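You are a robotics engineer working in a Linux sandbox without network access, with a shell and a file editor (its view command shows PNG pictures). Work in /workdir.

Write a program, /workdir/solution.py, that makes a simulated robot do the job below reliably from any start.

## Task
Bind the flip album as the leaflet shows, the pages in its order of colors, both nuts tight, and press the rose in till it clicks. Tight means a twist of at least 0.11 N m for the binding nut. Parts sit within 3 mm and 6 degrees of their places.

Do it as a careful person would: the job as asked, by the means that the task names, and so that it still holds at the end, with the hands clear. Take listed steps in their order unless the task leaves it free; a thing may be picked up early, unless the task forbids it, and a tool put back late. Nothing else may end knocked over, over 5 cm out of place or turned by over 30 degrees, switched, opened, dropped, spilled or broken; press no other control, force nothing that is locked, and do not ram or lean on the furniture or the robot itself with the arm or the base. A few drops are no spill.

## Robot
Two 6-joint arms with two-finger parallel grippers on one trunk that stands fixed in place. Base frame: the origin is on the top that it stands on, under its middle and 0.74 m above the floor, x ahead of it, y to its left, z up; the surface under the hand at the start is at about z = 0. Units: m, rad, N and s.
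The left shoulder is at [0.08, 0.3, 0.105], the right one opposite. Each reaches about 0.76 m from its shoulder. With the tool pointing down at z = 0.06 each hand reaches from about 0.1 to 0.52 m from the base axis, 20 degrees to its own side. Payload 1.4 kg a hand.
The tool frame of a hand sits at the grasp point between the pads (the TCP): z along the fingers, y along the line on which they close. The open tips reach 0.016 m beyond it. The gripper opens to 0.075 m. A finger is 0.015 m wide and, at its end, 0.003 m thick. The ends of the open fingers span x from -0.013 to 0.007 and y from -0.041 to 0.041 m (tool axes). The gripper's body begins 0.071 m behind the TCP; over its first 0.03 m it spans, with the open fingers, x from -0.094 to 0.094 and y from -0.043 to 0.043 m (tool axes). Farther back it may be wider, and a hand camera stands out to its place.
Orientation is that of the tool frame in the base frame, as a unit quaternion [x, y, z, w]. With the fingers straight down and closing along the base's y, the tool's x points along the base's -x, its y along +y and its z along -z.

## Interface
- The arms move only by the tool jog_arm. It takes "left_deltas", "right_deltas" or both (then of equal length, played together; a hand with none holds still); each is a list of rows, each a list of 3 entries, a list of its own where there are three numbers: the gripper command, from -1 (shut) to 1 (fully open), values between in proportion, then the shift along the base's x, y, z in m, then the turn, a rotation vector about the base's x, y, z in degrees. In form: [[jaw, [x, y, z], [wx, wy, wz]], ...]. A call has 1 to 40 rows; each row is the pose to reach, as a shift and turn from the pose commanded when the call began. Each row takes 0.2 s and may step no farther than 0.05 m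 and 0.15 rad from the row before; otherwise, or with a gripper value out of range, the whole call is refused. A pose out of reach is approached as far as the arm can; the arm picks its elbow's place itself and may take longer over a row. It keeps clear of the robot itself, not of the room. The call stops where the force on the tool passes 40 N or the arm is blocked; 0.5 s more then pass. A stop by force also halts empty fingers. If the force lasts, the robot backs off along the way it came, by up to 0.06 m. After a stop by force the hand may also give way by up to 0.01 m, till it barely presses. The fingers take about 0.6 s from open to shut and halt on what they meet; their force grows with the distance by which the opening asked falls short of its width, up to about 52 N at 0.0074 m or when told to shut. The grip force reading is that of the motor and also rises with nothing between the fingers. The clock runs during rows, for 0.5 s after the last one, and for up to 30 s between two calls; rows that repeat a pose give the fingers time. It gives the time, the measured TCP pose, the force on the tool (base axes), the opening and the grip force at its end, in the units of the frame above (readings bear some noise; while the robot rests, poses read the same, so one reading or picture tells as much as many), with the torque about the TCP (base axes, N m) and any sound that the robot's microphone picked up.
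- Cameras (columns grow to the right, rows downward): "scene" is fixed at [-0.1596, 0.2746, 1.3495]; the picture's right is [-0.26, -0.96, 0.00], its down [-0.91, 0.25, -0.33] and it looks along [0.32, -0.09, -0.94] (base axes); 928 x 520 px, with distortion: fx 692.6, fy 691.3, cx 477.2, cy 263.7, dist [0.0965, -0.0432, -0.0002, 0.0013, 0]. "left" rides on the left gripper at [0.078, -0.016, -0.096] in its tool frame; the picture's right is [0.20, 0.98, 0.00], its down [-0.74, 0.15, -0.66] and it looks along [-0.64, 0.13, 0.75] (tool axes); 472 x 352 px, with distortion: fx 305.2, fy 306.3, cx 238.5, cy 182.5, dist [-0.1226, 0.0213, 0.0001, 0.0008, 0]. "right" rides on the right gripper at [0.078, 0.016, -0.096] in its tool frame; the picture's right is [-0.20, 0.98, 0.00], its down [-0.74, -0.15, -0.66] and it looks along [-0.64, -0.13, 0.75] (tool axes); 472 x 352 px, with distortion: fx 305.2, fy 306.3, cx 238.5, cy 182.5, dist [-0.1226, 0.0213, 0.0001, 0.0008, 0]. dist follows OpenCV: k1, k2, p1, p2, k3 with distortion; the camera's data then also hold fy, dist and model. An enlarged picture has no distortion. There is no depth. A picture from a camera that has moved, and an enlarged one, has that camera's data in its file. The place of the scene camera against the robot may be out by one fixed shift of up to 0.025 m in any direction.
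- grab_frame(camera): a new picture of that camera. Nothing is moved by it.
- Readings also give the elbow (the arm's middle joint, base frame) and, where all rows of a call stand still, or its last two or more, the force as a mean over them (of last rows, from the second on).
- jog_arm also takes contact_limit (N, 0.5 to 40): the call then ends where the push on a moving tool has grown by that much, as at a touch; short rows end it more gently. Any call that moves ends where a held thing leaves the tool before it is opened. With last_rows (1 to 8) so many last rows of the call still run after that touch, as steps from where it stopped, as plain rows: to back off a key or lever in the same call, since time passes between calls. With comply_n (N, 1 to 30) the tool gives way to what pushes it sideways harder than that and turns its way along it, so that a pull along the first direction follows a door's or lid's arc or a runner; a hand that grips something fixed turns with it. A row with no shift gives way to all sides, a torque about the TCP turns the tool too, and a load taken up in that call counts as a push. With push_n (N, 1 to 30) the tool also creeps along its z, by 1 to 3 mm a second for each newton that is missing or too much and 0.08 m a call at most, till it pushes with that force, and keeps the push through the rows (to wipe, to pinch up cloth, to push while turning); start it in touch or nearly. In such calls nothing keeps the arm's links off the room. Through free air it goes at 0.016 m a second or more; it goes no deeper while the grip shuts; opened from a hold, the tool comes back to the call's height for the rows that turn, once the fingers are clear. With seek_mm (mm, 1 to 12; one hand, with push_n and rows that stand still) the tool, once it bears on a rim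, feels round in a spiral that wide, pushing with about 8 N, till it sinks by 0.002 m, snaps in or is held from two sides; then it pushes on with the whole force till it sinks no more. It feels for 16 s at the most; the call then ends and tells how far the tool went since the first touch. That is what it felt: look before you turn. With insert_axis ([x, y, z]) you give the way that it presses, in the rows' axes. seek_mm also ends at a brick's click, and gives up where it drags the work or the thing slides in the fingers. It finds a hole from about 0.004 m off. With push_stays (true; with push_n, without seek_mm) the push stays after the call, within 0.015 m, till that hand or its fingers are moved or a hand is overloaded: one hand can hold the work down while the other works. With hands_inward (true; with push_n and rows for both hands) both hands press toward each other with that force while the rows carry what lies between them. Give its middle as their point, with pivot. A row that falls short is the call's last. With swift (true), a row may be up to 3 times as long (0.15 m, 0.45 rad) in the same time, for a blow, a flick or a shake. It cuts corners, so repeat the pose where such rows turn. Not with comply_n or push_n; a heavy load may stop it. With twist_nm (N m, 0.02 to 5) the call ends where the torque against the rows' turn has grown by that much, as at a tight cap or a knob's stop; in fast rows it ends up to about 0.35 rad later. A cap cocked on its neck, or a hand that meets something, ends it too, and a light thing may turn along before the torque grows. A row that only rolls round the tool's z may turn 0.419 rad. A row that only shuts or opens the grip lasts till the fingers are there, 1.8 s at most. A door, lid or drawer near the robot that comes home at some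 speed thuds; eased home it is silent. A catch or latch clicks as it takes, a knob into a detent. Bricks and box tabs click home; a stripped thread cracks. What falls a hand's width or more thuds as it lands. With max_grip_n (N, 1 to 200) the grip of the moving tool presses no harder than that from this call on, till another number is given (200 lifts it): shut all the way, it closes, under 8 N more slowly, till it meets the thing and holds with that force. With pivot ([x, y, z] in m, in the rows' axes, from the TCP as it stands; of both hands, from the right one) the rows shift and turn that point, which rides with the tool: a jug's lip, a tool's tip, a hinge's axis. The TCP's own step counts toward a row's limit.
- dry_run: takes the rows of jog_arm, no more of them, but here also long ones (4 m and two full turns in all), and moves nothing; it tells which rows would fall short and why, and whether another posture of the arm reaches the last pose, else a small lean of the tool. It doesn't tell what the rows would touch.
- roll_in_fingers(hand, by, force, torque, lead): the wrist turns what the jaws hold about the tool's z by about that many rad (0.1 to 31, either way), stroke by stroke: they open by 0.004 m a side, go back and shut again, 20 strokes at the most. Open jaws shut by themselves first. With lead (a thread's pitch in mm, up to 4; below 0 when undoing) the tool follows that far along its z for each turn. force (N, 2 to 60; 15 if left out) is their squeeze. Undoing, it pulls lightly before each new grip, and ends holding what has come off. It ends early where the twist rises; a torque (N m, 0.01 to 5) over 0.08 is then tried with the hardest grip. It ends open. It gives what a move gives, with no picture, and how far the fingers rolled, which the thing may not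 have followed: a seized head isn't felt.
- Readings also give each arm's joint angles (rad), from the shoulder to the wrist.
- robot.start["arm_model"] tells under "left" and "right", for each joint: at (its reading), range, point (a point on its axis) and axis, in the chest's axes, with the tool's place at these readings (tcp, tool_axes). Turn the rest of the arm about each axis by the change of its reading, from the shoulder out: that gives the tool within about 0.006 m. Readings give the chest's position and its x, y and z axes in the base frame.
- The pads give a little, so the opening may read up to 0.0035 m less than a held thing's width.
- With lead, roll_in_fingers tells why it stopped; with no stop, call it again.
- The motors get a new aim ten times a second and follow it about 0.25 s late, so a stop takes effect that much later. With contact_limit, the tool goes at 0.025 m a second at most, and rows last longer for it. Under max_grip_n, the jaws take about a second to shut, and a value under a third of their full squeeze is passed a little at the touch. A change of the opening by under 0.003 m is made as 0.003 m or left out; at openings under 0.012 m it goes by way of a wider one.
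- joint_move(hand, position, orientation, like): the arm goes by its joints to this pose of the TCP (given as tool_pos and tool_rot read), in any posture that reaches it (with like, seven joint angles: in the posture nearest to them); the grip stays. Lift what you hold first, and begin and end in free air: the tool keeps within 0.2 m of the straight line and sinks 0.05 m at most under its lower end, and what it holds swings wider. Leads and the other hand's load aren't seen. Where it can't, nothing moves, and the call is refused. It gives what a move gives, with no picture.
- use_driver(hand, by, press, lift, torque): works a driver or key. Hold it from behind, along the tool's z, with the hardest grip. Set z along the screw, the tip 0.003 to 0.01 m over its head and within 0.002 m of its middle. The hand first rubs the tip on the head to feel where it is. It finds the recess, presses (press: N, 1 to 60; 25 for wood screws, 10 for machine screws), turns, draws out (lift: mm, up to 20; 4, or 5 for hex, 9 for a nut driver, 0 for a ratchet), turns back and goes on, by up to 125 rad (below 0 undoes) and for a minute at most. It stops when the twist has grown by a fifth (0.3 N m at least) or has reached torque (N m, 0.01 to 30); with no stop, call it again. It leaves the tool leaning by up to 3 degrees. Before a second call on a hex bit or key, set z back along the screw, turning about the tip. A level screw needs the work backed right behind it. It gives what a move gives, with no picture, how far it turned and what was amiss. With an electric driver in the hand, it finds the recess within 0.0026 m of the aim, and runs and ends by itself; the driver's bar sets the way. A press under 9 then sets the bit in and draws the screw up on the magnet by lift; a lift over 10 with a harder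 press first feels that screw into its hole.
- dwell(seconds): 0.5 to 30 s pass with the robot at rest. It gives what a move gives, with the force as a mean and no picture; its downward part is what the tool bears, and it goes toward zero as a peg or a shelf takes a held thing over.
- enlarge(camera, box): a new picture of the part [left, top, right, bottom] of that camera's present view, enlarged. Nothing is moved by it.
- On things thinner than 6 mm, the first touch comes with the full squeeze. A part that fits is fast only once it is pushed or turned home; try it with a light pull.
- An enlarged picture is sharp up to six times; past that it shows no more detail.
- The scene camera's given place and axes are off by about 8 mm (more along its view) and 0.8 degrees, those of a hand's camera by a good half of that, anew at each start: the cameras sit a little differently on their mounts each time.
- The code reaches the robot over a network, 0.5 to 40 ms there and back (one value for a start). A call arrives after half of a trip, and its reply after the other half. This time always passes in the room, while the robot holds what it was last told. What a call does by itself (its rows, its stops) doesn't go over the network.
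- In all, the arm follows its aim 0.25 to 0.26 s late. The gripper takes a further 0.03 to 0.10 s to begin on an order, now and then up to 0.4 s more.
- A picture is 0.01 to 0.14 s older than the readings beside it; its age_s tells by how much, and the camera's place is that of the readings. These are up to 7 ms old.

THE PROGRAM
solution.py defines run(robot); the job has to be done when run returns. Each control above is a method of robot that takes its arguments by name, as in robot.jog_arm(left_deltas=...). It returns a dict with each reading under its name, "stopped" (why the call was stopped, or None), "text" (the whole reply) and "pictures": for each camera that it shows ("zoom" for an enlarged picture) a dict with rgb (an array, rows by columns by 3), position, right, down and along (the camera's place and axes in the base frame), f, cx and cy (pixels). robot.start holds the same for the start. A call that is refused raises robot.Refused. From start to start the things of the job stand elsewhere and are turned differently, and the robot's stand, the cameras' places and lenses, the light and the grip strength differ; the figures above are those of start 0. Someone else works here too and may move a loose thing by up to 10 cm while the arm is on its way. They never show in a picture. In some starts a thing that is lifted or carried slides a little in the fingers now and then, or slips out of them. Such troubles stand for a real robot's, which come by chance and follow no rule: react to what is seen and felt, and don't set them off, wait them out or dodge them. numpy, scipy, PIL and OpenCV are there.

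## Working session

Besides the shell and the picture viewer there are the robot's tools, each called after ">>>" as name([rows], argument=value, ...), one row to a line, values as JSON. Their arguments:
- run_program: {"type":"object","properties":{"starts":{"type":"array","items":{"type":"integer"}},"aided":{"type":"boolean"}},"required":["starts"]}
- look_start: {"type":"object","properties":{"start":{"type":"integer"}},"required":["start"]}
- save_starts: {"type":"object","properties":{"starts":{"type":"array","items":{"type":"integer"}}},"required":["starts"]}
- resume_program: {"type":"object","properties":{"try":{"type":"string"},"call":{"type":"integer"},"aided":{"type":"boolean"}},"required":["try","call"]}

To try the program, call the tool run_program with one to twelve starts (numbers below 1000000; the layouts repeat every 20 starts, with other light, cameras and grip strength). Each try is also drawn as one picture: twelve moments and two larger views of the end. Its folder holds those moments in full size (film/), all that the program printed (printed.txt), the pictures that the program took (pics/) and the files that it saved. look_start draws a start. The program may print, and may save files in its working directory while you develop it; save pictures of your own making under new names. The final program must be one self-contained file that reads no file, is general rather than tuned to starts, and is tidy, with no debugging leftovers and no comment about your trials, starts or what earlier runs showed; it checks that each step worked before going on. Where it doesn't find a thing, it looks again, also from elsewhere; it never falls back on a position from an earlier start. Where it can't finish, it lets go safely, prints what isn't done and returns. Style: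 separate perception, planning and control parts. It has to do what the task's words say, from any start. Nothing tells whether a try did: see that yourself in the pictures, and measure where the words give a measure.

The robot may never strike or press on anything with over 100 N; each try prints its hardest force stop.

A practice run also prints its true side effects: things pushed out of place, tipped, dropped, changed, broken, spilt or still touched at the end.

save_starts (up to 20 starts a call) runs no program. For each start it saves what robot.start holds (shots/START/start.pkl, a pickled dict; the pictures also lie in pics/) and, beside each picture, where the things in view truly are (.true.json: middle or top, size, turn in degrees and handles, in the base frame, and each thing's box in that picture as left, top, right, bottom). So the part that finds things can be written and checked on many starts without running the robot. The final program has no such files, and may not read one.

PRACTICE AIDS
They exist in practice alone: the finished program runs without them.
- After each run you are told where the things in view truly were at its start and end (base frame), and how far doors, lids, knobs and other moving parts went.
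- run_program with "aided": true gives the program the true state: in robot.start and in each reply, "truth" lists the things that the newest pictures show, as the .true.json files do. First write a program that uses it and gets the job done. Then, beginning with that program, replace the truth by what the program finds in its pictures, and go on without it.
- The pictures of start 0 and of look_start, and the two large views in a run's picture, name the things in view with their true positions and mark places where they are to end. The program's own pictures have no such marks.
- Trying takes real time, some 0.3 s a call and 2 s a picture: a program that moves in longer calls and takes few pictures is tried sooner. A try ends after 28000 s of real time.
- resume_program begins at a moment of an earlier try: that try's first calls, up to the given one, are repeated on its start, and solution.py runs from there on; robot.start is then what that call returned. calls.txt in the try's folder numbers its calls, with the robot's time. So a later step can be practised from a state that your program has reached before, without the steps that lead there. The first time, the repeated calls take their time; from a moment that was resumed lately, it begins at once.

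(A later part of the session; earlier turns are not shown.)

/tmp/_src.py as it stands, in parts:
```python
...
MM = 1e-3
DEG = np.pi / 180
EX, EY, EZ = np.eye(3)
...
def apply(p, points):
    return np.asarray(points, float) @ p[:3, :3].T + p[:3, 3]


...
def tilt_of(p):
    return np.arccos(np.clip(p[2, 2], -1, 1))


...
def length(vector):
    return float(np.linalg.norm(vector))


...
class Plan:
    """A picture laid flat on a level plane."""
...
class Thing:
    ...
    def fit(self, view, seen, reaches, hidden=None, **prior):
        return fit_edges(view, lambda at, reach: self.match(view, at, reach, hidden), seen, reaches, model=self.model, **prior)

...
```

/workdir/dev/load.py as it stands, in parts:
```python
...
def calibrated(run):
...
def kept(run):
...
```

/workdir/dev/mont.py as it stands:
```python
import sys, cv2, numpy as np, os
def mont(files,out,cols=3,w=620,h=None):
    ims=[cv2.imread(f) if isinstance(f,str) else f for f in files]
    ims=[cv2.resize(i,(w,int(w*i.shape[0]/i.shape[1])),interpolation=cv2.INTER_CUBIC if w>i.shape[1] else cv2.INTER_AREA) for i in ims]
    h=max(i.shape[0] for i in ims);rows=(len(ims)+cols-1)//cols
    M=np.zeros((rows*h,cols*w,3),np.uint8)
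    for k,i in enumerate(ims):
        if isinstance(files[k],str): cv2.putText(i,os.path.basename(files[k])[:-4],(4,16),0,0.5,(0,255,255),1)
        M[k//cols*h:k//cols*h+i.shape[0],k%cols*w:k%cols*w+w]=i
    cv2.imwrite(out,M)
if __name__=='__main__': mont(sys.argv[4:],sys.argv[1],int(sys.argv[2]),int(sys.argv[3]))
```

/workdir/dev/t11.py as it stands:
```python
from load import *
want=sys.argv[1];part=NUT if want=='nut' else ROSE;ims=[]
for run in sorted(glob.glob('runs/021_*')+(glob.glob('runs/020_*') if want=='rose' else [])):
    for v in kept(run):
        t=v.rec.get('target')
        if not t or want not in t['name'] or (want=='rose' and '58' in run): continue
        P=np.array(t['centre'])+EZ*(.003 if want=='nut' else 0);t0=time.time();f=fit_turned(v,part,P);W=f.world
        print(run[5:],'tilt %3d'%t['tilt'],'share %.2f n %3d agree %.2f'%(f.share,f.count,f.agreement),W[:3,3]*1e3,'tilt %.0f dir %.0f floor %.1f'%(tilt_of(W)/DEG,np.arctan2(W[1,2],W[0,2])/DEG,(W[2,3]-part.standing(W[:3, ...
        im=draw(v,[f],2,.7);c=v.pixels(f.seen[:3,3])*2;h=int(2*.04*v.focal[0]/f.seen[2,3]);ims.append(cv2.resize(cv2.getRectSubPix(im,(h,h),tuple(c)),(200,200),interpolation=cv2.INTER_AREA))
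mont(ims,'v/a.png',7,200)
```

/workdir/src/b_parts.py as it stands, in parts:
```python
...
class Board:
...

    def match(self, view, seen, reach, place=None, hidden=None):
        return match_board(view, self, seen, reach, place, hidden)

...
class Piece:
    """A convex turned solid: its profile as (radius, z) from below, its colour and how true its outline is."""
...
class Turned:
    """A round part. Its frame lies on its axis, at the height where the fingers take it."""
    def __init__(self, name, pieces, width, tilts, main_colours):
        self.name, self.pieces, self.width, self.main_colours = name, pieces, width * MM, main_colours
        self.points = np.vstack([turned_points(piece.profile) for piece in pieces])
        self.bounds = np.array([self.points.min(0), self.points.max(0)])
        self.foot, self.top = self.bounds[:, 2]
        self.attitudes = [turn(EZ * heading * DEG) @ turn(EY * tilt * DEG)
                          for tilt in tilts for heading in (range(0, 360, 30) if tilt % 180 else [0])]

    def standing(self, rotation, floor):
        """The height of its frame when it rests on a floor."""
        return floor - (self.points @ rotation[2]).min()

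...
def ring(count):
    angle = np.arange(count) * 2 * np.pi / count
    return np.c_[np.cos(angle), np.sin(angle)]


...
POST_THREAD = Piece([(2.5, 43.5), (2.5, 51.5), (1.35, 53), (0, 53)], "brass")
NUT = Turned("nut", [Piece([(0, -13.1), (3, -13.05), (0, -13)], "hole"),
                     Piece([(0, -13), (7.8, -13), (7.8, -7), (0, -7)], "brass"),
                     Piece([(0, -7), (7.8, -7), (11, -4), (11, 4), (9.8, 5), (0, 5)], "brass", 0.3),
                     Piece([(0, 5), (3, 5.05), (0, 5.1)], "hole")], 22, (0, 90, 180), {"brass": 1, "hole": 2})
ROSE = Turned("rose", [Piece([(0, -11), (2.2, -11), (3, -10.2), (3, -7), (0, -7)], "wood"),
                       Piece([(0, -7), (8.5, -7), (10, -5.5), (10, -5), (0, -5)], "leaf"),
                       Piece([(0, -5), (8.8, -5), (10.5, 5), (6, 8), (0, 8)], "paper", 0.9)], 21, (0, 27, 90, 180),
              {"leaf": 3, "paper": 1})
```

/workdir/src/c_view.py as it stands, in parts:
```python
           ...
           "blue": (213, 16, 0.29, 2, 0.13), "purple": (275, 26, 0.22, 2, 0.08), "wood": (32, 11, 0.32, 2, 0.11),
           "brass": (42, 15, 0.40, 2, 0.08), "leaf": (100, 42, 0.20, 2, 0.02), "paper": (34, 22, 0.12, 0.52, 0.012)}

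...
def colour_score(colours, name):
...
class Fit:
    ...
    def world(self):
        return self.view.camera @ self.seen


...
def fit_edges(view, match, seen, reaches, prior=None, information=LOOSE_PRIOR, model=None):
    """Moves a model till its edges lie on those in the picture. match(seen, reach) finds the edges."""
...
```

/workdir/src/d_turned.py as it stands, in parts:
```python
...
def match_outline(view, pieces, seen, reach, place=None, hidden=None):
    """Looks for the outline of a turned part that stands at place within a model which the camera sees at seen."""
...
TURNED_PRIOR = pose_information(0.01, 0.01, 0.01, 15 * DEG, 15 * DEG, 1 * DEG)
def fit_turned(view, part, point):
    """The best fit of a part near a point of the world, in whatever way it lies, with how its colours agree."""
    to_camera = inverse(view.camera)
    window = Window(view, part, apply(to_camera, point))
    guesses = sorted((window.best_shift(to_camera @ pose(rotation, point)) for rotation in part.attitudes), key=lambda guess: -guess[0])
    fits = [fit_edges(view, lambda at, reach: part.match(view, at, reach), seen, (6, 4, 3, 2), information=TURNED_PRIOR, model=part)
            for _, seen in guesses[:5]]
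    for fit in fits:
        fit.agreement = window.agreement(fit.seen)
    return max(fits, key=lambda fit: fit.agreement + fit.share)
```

View /workdir/v/a.png

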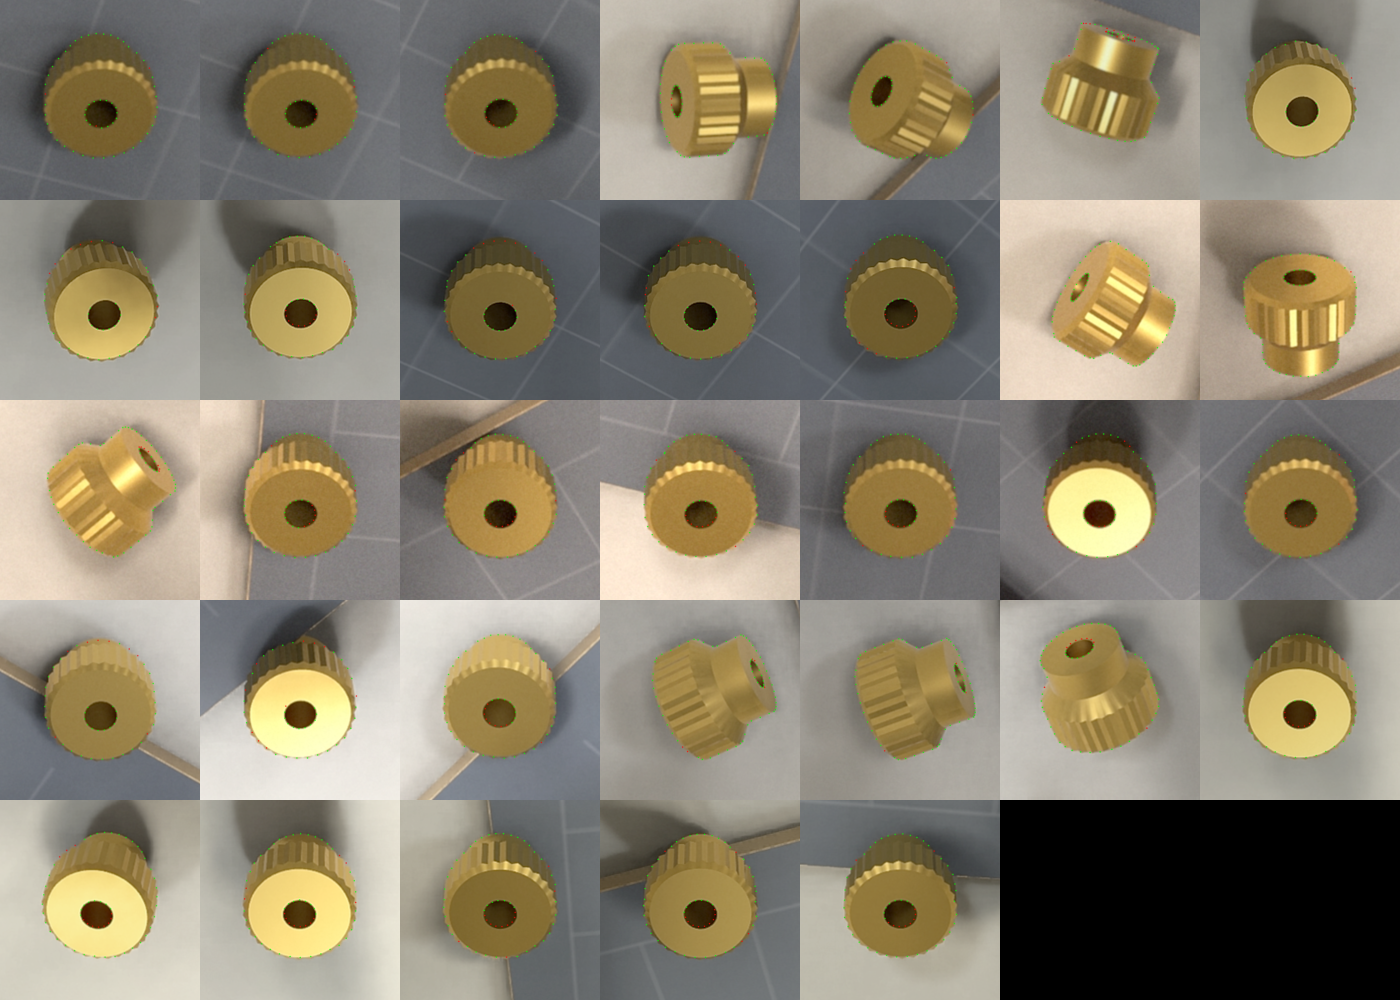

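```bash
cd /workdir && python3 - <<'E'
p='src/c_view.py';s=open(p).read()
s=s.replace('"brass": (42, 15, 0.40, 2, 0.08)','"brass": (46, 19, 0.34, 2, 0.08)')
open(p,'w').write(s)
p='src/b_parts.py';s=open(p).read()
s=s.replace("self.name, self.pieces, self.width, self.main_colours = name, pieces, width * MM, main_colours","self.name, self.pieces, self.width, self.main_colours = name, pieces, width * MM, main_colours\n        self.tilts = np.array(tilts) * DEG")
s=s.replace('''    def match(self, view, seen, reach, place=None, hidden=None):
        return match_outline''','''    def unrest(self, place):
        """The angle between a pose and the nearest one in which it rests on a level floor."""
        return float(np.abs(self.tilts - tilt_of(place)).min())

    def match(self, view, seen, reach, place=None, hidden=None):
        return match_outline''')
open(p,'w').write(s)
p='src/d_turned.py';s=open(p).read()
s=s.replace("fit.agreement + fit.share)","fit.agreement + fit.share - 2 * part.unrest(fit.world))")
open(p,'w').write(s)
E
cat > dev/t12.py <<'E'
from load import *
from scipy.optimize import least_squares
want=sys.argv[1];F=[]
def make(x):
    if want=='nut':
        hole,rc,zc,R,z1,z2,rt=x
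        return [Piece([(0,-13.1),(hole,-13.05),(0,-13)],"hole"),Piece([(0,-13),(rc,-13),(rc,zc),(0,zc)],"brass"),Piece([(0,zc),(rc,zc),(R,z1),(R,z2),(rt,5),(0,5)],"brass",.3),Piece([(0,5),(hole,5.05),(0,5.1)],"hole")]
    rp,r0,R,z1,z2,rb,rt,zt,rd,zd=x
    return [Piece([(0,-11),(rp-.8,-11),(rp,-10.2),(rp,-7),(0,-7)],"wood"),Piece([(0,-7),(r0,-7),(R,z1),(R,z2),(0,z2)],"leaf"),Piece([(0,z2),(rb,z2),(rt,zt),(rd,zd),(0,zd)],"paper",.9)]
x=np.array([3.1,7.8,-7,11.1,-4,4,9.8] if want=='nut' else [3,8.5,10,-5.6,-5,8.8,10.5,5,6,8.])
part=NUT if want=='nut' else ROSE
for run in sorted(glob.glob('runs/021_*')+(glob.glob('runs/020_*') if want=='rose' else [])):
    for v in kept(run):
        t=v.rec.get('target')
        if not t or want not in t['name'] or (want=='rose' and '58' in run) or t['tilt']==72: continue
        f=fit_turned(v,part,np.array(t['centre'])+EZ*(.003 if want=='nut' else 0))
        if abs(tilt_of(f.world)/DEG-t['tilt'])<9: F.append((v,f.seen,t))
print(len(F))
def cost(x,show=False):
    P=make(x);T=Turned('x',P,22,(0,),{});c=0;fl=[]
    for v,seen,t in F:
        f=fit_edges(v,lambda at,r:match_outline(v,P,at,r),seen,(3,2),information=TURNED_PRIOR)
        floor=(f.world[2,3]-T.standing(f.world[:3,:3],0))*1e3-(19 if t['centre'][2]>.025 else 6 if t['centre'][2]>.0125 else 0)
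        e=np.where(f.matches.weights>0,f.errors,3)[f.matches.expected];c+=np.mean(np.minimum(e**2,1.5))+.03*min(floor**2,9)+.01*min((tilt_of(f.world)/DEG-t['tilt'])**2,25);fl.append(floor)
    if show: print(np.array(fl))
    return c/len(F)
best=cost(x)
for step in (.3,.15,.08):
    for i in range(len(x)):
        for s in (1,-1):
            while True:
                y=x.copy();y[i]+=s*step*(2 if want=='rose' and i>4 else 1);c=cost(y)
                if c<best-.002: best,x=c,y
                else: break
    print(step,x,best)
cost(x,True)
E
(python3 dev/t12.py nut > /tmp/nut.txt &) ; python3 dev/t11.py rose; sleep 45; cat /tmp/nut.txt
```

```text
020_start20 tilt   0 share 0.93 n  48 agree 0.79 [192.97 570.69  23.39] tilt 1 dir 125 floor 12.4 0.13s
020_start20 tilt   0 share 0.93 n  54 agree 0.75 [191.35 569.07  20.69] tilt 1 dir -128 floor 9.6 0.20s
020_start24 tilt  27 share 0.88 n  43 agree 0.68 [346.83 369.91  34.55] tilt 27 dir 170 floor 23.7 0.13s
020_start24 tilt  27 share 0.99 n  49 agree 0.67 [342.62 368.7   34.18] tilt 33 dir -177 floor 23.7 0.13s
020_start26 tilt   0 share 0.85 n  46 agree 0.81 [346.33 454.57  20.83] tilt 3 dir -8 floor 9.7 0.13s
020_start26 tilt   0 share 0.94 n  57 agree 0.80 [345.24 453.62  19.57] tilt 1 dir -66 floor 8.5 0.14s
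020_start29 tilt 176 share 0.77 n  54 agree 0.73 [308.59 655.62  13.91] tilt 176 dir 120 floor 5.5 0.15s
020_start29 tilt 176 share 0.80 n  59 agree 0.70 [307.39 654.11  13.46] tilt 174 dir 106 floor 4.9 0.21s
020_start34 tilt  27 share 0.88 n  57 agree 0.70 [338.46 392.96  19.81] tilt 27 dir -7 floor 9.0 0.13s
020_start34 tilt  27 share 0.51 n  59 agree 0.47 [338.51 393.33  16.96] tilt 29 dir -3 floor 6.3 0.13s
021_start40 tilt   0 share 0.90 n  47 agree 0.76 [192.69 570.81  25.28] tilt 3 dir -142 floor 14.2 0.13s
021_start40 tilt   0 share 0.95 n  51 agree 0.49 [194.48 572.37  21.67] tilt 1 dir 70 floor 10.6 0.13s
021_start40 tilt   0 share 0.94 n  47 agree 0.75 [193.08 573.24  22.35] tilt 5 dir 124 floor 11.2 0.13s
021_start44 tilt  27 share 0.90 n  42 agree 0.69 [345.94 368.31  37.52] tilt 27 dir 177 floor 26.7 0.23s
021_start44 tilt  27 share 0.91 n  53 agree 0.61 [348.49 367.91  33.97] tilt 26 dir 179 floor 23.1 0.18s
021_start44 tilt  27 share 0.94 n  44 agree 0.69 [347.2  370.06  37.02] tilt 27 dir 158 floor 26.2 0.29s
021_start46 tilt   0 share 0.87 n  46 agree 0.69 [346.78 453.55  20.53] tilt 2 dir -41 floor 9.4 0.12s
021_start46 tilt   0 share 0.82 n  45 agree 0.21 [346.9  453.07  19.55] tilt 3 dir -155 floor 8.5 0.15s
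021_start46 tilt   0 share 0.92 n  49 agree 0.83 [347.23 453.07  21.57] tilt 2 dir -164 floor 10.5 0.30s
021_start49 tilt 176 share 0.78 n  56 agree 0.69 [307.56 655.36  14.52] tilt 176 dir 120 floor 6.1 0.31s
021_start49 tilt 176 share 0.71 n  53 agree 0.66 [308.96 655.24  14.64] tilt 175 dir 106 floor 6.2 0.29s
021_start49 tilt 176 share 0.75 n  55 agree 0.76 [309.03 655.41  15.37] tilt 175 dir 116 floor 6.8 0.31s
021_start54 tilt  27 share 0.91 n  62 agree 0.66 [338.53 393.28  19.44] tilt 27 dir -4 floor 8.6 0.28s
021_start54 tilt  27 share 0.94 n  44 agree 0.68 [338.97 390.64  22.11] tilt 24 dir -27 floor 11.2 0.26s
021_start54 tilt  27 share 0.89 n  60 agree 0.71 [340.18 392.66  19.83] tilt 28 dir -5 floor 9.1 0.13s
30
0.3 [ 3.1  8.1 -7.  11.1 -4.   3.7 10.1] 0.2634849076294835
0.15 [ 3.25  8.1  -7.   11.1  -4.    3.7  10.1 ] 0.19044793122434292
0.08 [ 3.25  8.02 -7.   11.18 -3.84  3.54 10.1 ] 0.16639744336017745
[ 0.35  0.37  0.5   0.99  0.8   0.81 -0.    0.01 -0.84  0.85  1.11  1.23  0.88 -0.25  0.38 -0.85 -1.55 -0.76  0.07  0.83  0.82  0.4   1.14  0.02  0.2   0.6  -0.17  0.08 -0.15  0.17]
```

View /workdir/v/a.png

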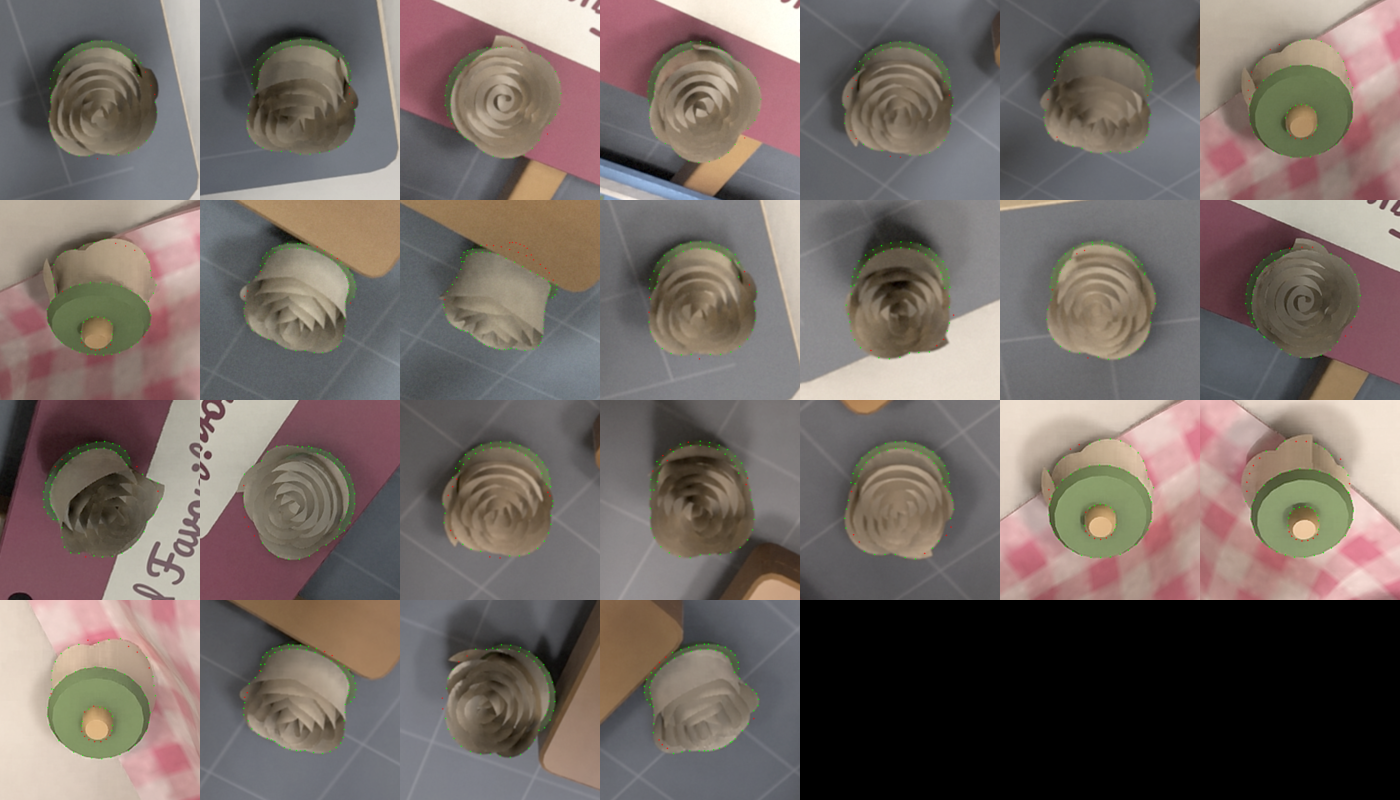

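```bash
cd /workdir && sed -i 's/\[3,8.5,10,-5.6,-5,8.8,10.5,5,6,8.\]/[3,8.7,10.25,-5.6,-5,9,10.8,5,6,8.]/' dev/t12.py && (python3 dev/t12.py rose > /tmp/rose.txt &) ; python3 - <<'E'
p='/workdir/src/b_parts.py';s=open(p).read()
a=s.index('NUT = Turned');b=s.index('ROSE = Turned')
s=s[:a]+'''NUT = Turned("nut", [Piece([(0, -13.1), (3.25, -13.05), (0, -13)], "hole"),
                     Piece([(0, -13), (8, -13), (8, -7), (0, -7)], "brass"),
                     Piece([(0, -7), (8, -7), (11.2, -3.9), (11.2, 3.6), (10.1, 5), (0, 5)], "brass", 0.3),
                     Piece([(0, 5), (3.25, 5.05), (0, 5.1)], "hole")], 22, (0, 90, 180), {"brass": 1, "hole": 2})
'''+s[b:]
open(p,'w').write(s)
p='/workdir/src/d_turned.py';s=open(p).read()
s+='''def blobs(view, part, count=4):
    """Points at which a picture shows a spot of a part's size and colours, each with how much it stands out."""
    plan = Plan(view, 15 * MM)
    logs = np.log(plan.colours + 8)
    shade = logs.mean(2, keepdims=True)
    features = np.dstack([4 * (logs - shade), 0.7 * shade])
    coloured = np.max([colour_score(plan.colours, colour) for colour in part.main_colours if colour != "hole"], 0)
    inner, fine = cv2.GaussianBlur(features, (0, 0), 2.0), cv2.GaussianBlur(features, (0, 0), 1.0)
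    offsets = (ring(12) * 20 * MM / Plan.STEP).round().astype(int)
    contrasts = np.array([np.minimum(np.linalg.norm(inner - np.roll(fine, offset, (0, 1)), axis=2), 0.8)
                          * np.roll(plan.known, offset, (0, 1)) for offset in offsets])
    score = np.sort(contrasts, 0)[1:5].mean(0) * cv2.GaussianBlur(coloured * plan.known, (0, 0), 2.5) ** 2
    score = cv2.GaussianBlur(score, (0, 0), 1.0)
    peaks = np.argwhere((score >= cv2.dilate(score, np.ones((15, 15)))) & (score > 0.1))
    return sorted(((float(score[tuple(cell)]), plan.grid[tuple(cell)]) for cell in peaks), key=lambda blob: -blob[0])[:count]


'''
open(p,'w').write(s)
E
cat > dev/t13.py <<'E'
from load import *
def rank(views,part):
    C=[]
    for v in views:
        for s,P in blobs(v,part,5):
            for c in C:
                if length(c[1]-P)<.02: c[2].append(s);break
            else: C.append([0,P,[s]])
    for c in C: c[0]=max(c[2])
    return sorted(C,key=lambda c:-c[0])
sets=[]
for run in sorted(glob.glob('runs/009_*')):
    D,arms,views=calibrated(run);sets.append((run,views[:19],[(t['name'],apply(D['G'],t['centre'])) for t in D['truth']]))
for run,views,T in sets:
    for part in (NUT,ROSE):
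        t0=time.time();C=rank(views,part);line=''
        for c in C[:7]:
            n,P=min(T,key=lambda t:length(t[1][:2]-c[1][:2]));d=length(P[:2]-c[1][:2])
            line+=' %s%.2f/%d'%('*' if part.name in n and 'holder' not in n and d<.025 else '(%d,%d)'%tuple(c[1][:2]*100),c[0],len(c[2]))
        print(run[14:],part.name,line,'%.1fs'%(time.time()-t0))
E
python3 dev/t13.py; sleep 20; cat /tmp/rose.txt
```

```text
0 nut  (24,45)0.79/1 (23,36)0.74/3 *0.74/5 *0.74/3 (26,46)0.62/1 (25,34)0.50/4 (37,18)0.48/4 0.7s
0 rose  *0.68/4 (41,3)0.67/5 (41,7)0.64/5 (41,0)0.62/4 (36,31)0.56/2 (37,26)0.56/3 (37,22)0.54/2 0.8s
11 nut  (26,38)0.76/4 (27,31)0.75/4 (26,35)0.75/2 *0.71/2 *0.68/3 (29,39)0.53/3 (38,11)0.51/3 0.6s
11 rose  *0.68/3 (42,-2)0.64/4 (50,11)0.63/1 (42,-6)0.63/4 (49,7)0.63/2 (42,0)0.61/4 (50,15)0.60/1 0.8s
13 nut  (24,31)0.77/4 (23,35)0.74/4 *0.73/2 *0.70/3 (48,13)0.59/2 (23,39)0.58/1 (37,21)0.58/2 0.6s
13 rose  *0.73/4 *0.68/3 (48,13)0.65/1 (41,2)0.64/2 (41,-1)0.63/4 (36,22)0.62/1 (48,8)0.62/2 0.7s
14 nut  (25,28)0.78/3 (25,24)0.78/2 (24,20)0.77/2 *0.75/2 *0.72/4 (23,30)0.58/1 (22,28)0.55/2 0.7s
14 rose  *0.69/5 (41,-15)0.69/3 (41,-13)0.69/5 (60,-9)0.66/1 (41,-9)0.63/5 (37,6)0.59/4 (48,14)0.59/2 0.6s
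18 nut  (21,26)0.76/2 (21,34)0.74/1 *0.74/4 *0.71/2 (19,36)0.64/1 (33,20)0.60/2 (23,35)0.57/2 0.7s
18 rose  (37,-7)0.67/8 (37,-11)0.64/5 (33,20)0.61/1 (44,7)0.61/1 (45,2)0.61/3 (45,11)0.60/2 (37,-3)0.59/4 0.6s
2 nut  (23,32)0.76/3 (22,36)0.75/3 *0.74/5 *0.73/2 (22,40)0.61/4 (21,32)0.59/1 (36,17)0.57/4 0.6s
2 rose  (41,0)0.70/5 (40,2)0.64/5 (14,-8)0.64/5 *0.64/3 (41,-4)0.59/4 (31,35)0.55/4 (30,40)0.53/1 0.7s
4 nut  (25,32)0.79/5 (24,36)0.75/2 *0.72/3 (24,40)0.71/5 (37,17)0.53/3 (27,41)0.53/2 (48,9)0.53/3 0.6s
4 rose  *0.68/5 (48,13)0.64/2 (41,-1)0.64/4 (48,9)0.62/3 (48,17)0.61/2 (49,26)0.60/2 (37,8)0.60/3 0.8s
5 nut  (24,44)0.79/2 (24,36)0.76/3 (22,39)0.74/2 *0.73/5 *0.72/5 (18,47)0.58/2 (48,30)0.56/3 0.7s
5 rose  *0.70/4 (41,2)0.69/5 (41,0)0.66/8 (41,6)0.62/5 (27,63)0.55/3 (32,40)0.54/3 (32,45)0.53/3 0.8s
6 nut  (24,39)0.77/2 (25,31)0.77/4 (25,35)0.76/2 *0.68/2 *0.64/1 (23,37)0.51/1 (46,17)0.50/1 0.8s
6 rose  *0.68/4 (42,1)0.65/3 (49,13)0.64/1 (49,8)0.64/3 (42,-1)0.63/5 (49,21)0.62/2 (49,25)0.60/2 0.8s
9 nut  (24,36)0.75/4 (24,41)0.71/1 *0.70/3 *0.68/3 (46,14)0.51/3 (24,46)0.49/1 (46,18)0.46/2 0.8s
9 rose  *0.64/4 (49,14)0.64/2 (38,22)0.60/2 (37,26)0.59/2 (42,3)0.59/5 (49,18)0.58/1 (49,26)0.57/2 0.8s
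25
0.3 [ 3.    8.7  10.25 -5.6  -5.3   9.   11.4   4.4   6.    8.  ] 0.40455366193381254
0.15 [ 3.    8.7  10.25 -5.6  -5.3   9.   11.4   4.1   6.    8.  ] 0.39829600061220405
0.08 [ 3.    8.7  10.25 -5.6  -5.3   9.   11.4   4.1   6.    8.  ] 0.39829600061220405
[ 2.12  1.37 -0.61  0.49 -1.03  0.42  1.89  2.6   0.2  -1.58  2.62  0.07 -0.32  0.24  0.26 -1.28 -1.99 -2.75 -0.55  1.6   2.03  2.29 -1.04 -1.5  -0.36]
```

```bash
cd /workdir && python3 - <<'E'
p='/workdir/src/b_parts.py';s=open(p).read()
s=s.replace("(8.5, -7), (10, -5.5), (10, -5), (0, -5)]","(8.7, -7), (10.25, -5.6), (10.25, -5.3), (0, -5.3)]").replace("[(0, -5), (8.8, -5), (10.5, 5), (6, 8), (0, 8)]","[(0, -5.3), (9, -5.3), (11.4, 4.1), (6, 8), (0, 8)]")
open(p,'w').write(s)
E
cat > dev/t14.py <<'E'
from load import *
for run in sorted(glob.glob('runs/009_*')):
    D,arms,views=calibrated(run);T=[(t['name'],apply(D['G'],t['centre'])) for t in D['truth']]
    for part in (NUT,ROSE):
        C=[];t0=time.time()
        for v in views[:19]:
            for s,P in blobs(v,part,4):
                if s<.5: continue
                f=fit_turned(v,part,P);n,Q=min(T,key=lambda t:length(t[1][:2]-P[:2]));good=part.name in n and 'holder' not in n and length(Q[:2]-P[:2])<.025
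                C.append((good,s,f.agreement,f.share,f.world[2,3]*1e3))
        C=np.array(C);g=C[:,0]>0;sc=C[:,1]+C[:,2]+.5*C[:,3]-np.maximum(np.abs(C[:,4]-20)-20,0)*.02
        print(run[14:],part.name,'true',np.sort(sc[g])[::-1][:6],'agree',np.sort(C[g,2])[::-1][:3],'false',np.sort(sc[~g])[::-1][:3],np.sort(C[~g,2])[::-1][:2],len(C),'%.0fs'%(time.time()-t0))
E
python3 dev/t14.py
```

```text
0 nut true [1.97  1.889 1.816 1.749 1.69  1.601] agree [0.762 0.75  0.668] false [1.544 1.542 1.48 ] [0.516 0.469] 11 2s
0 rose true [1.862 1.668 1.346] agree [0.813 0.637 0.312] false [1.345 1.178 1.166] [0.505 0.387] 31 5s
11 nut true [1.955 1.851 1.812] agree [0.787 0.753 0.655] false [1.605 1.563 1.483] [0.672 0.524] 17 3s
11 rose true [1.839 1.642] agree [0.751 0.594] false [1.202 1.15  1.115] [0.43  0.336] 31 7s
13 nut true [1.952 1.94  1.911 1.906 1.798] agree [0.759 0.759 0.734] false [1.465 1.375 1.354] [0.492 0.486] 25 5s
13 rose true [1.564 1.439 1.108] agree [0.425 0.366 0.082] false [1.283 1.114 1.049] [0.42  0.412] 25 5s
14 nut true [2.072 2.009 1.918 1.895 1.874] agree [0.823 0.798 0.785] false [1.425 1.414 1.406] [0.731 0.486] 17 3s
14 rose true [1.607 1.382 1.148 1.106] agree [0.657 0.423 0.341] false [1.551 1.495 1.295] [0.692 0.462] 33 5s
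18 nut true [1.954 1.932 1.905 1.885 1.855 1.539] agree [0.77  0.756 0.755] false [1.451 1.414 1.282] [0.585 0.49 ] 18 3s
18 rose true [] agree [] false [1.369 1.322 1.249] [0.651 0.546] 27 6s
2 nut true [1.958 1.955 1.935 1.921 1.904 1.88 ] agree [0.774 0.771 0.727] false [1.512 1.432 1.422] [0.64  0.628] 29 4s
2 rose true [1.747 1.497] agree [0.655 0.503] false [1.397 1.239 1.116] [0.617 0.384] 23 4s
4 nut true [1.904 1.828 1.782] agree [0.71  0.697 0.689] false [1.624 1.544 1.541] [0.528 0.519] 19 4s
4 rose true [1.836 1.624 1.296 1.246 1.235] agree [0.767 0.534 0.476] false [1.107 1.052 1.042] [0.322 0.307] 35 6s
5 nut true [1.954 1.925 1.921 1.911 1.91  1.904] agree [0.772 0.77  0.761] false [1.52  1.501 1.455] [0.625 0.598] 29 7s
5 rose true [1.393 0.966] agree [0.474 0.217] false [1.471 1.223 1.183] [0.662 0.43 ] 24 4s
6 nut true [2.012 1.729 1.599] agree [0.892 0.573 0.525] false [1.654 1.574 1.54 ] [0.57 0.5 ] 13 2s
6 rose true [1.766 1.512 1.262] agree [0.729 0.508 0.358] false [1.175 1.173 1.14 ] [0.535 0.46 ] 33 5s
9 nut true [1.925 1.878 1.871 1.695 1.682] agree [0.729 0.727 0.698] false [1.48  1.46  1.419] [0.515 0.504] 11 2s
9 rose true [1.834 1.779 1.672 1.611] agree [0.77  0.724 0.647] false [1.237 1.202 1.077] [0.371 0.364] 29 4s
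```

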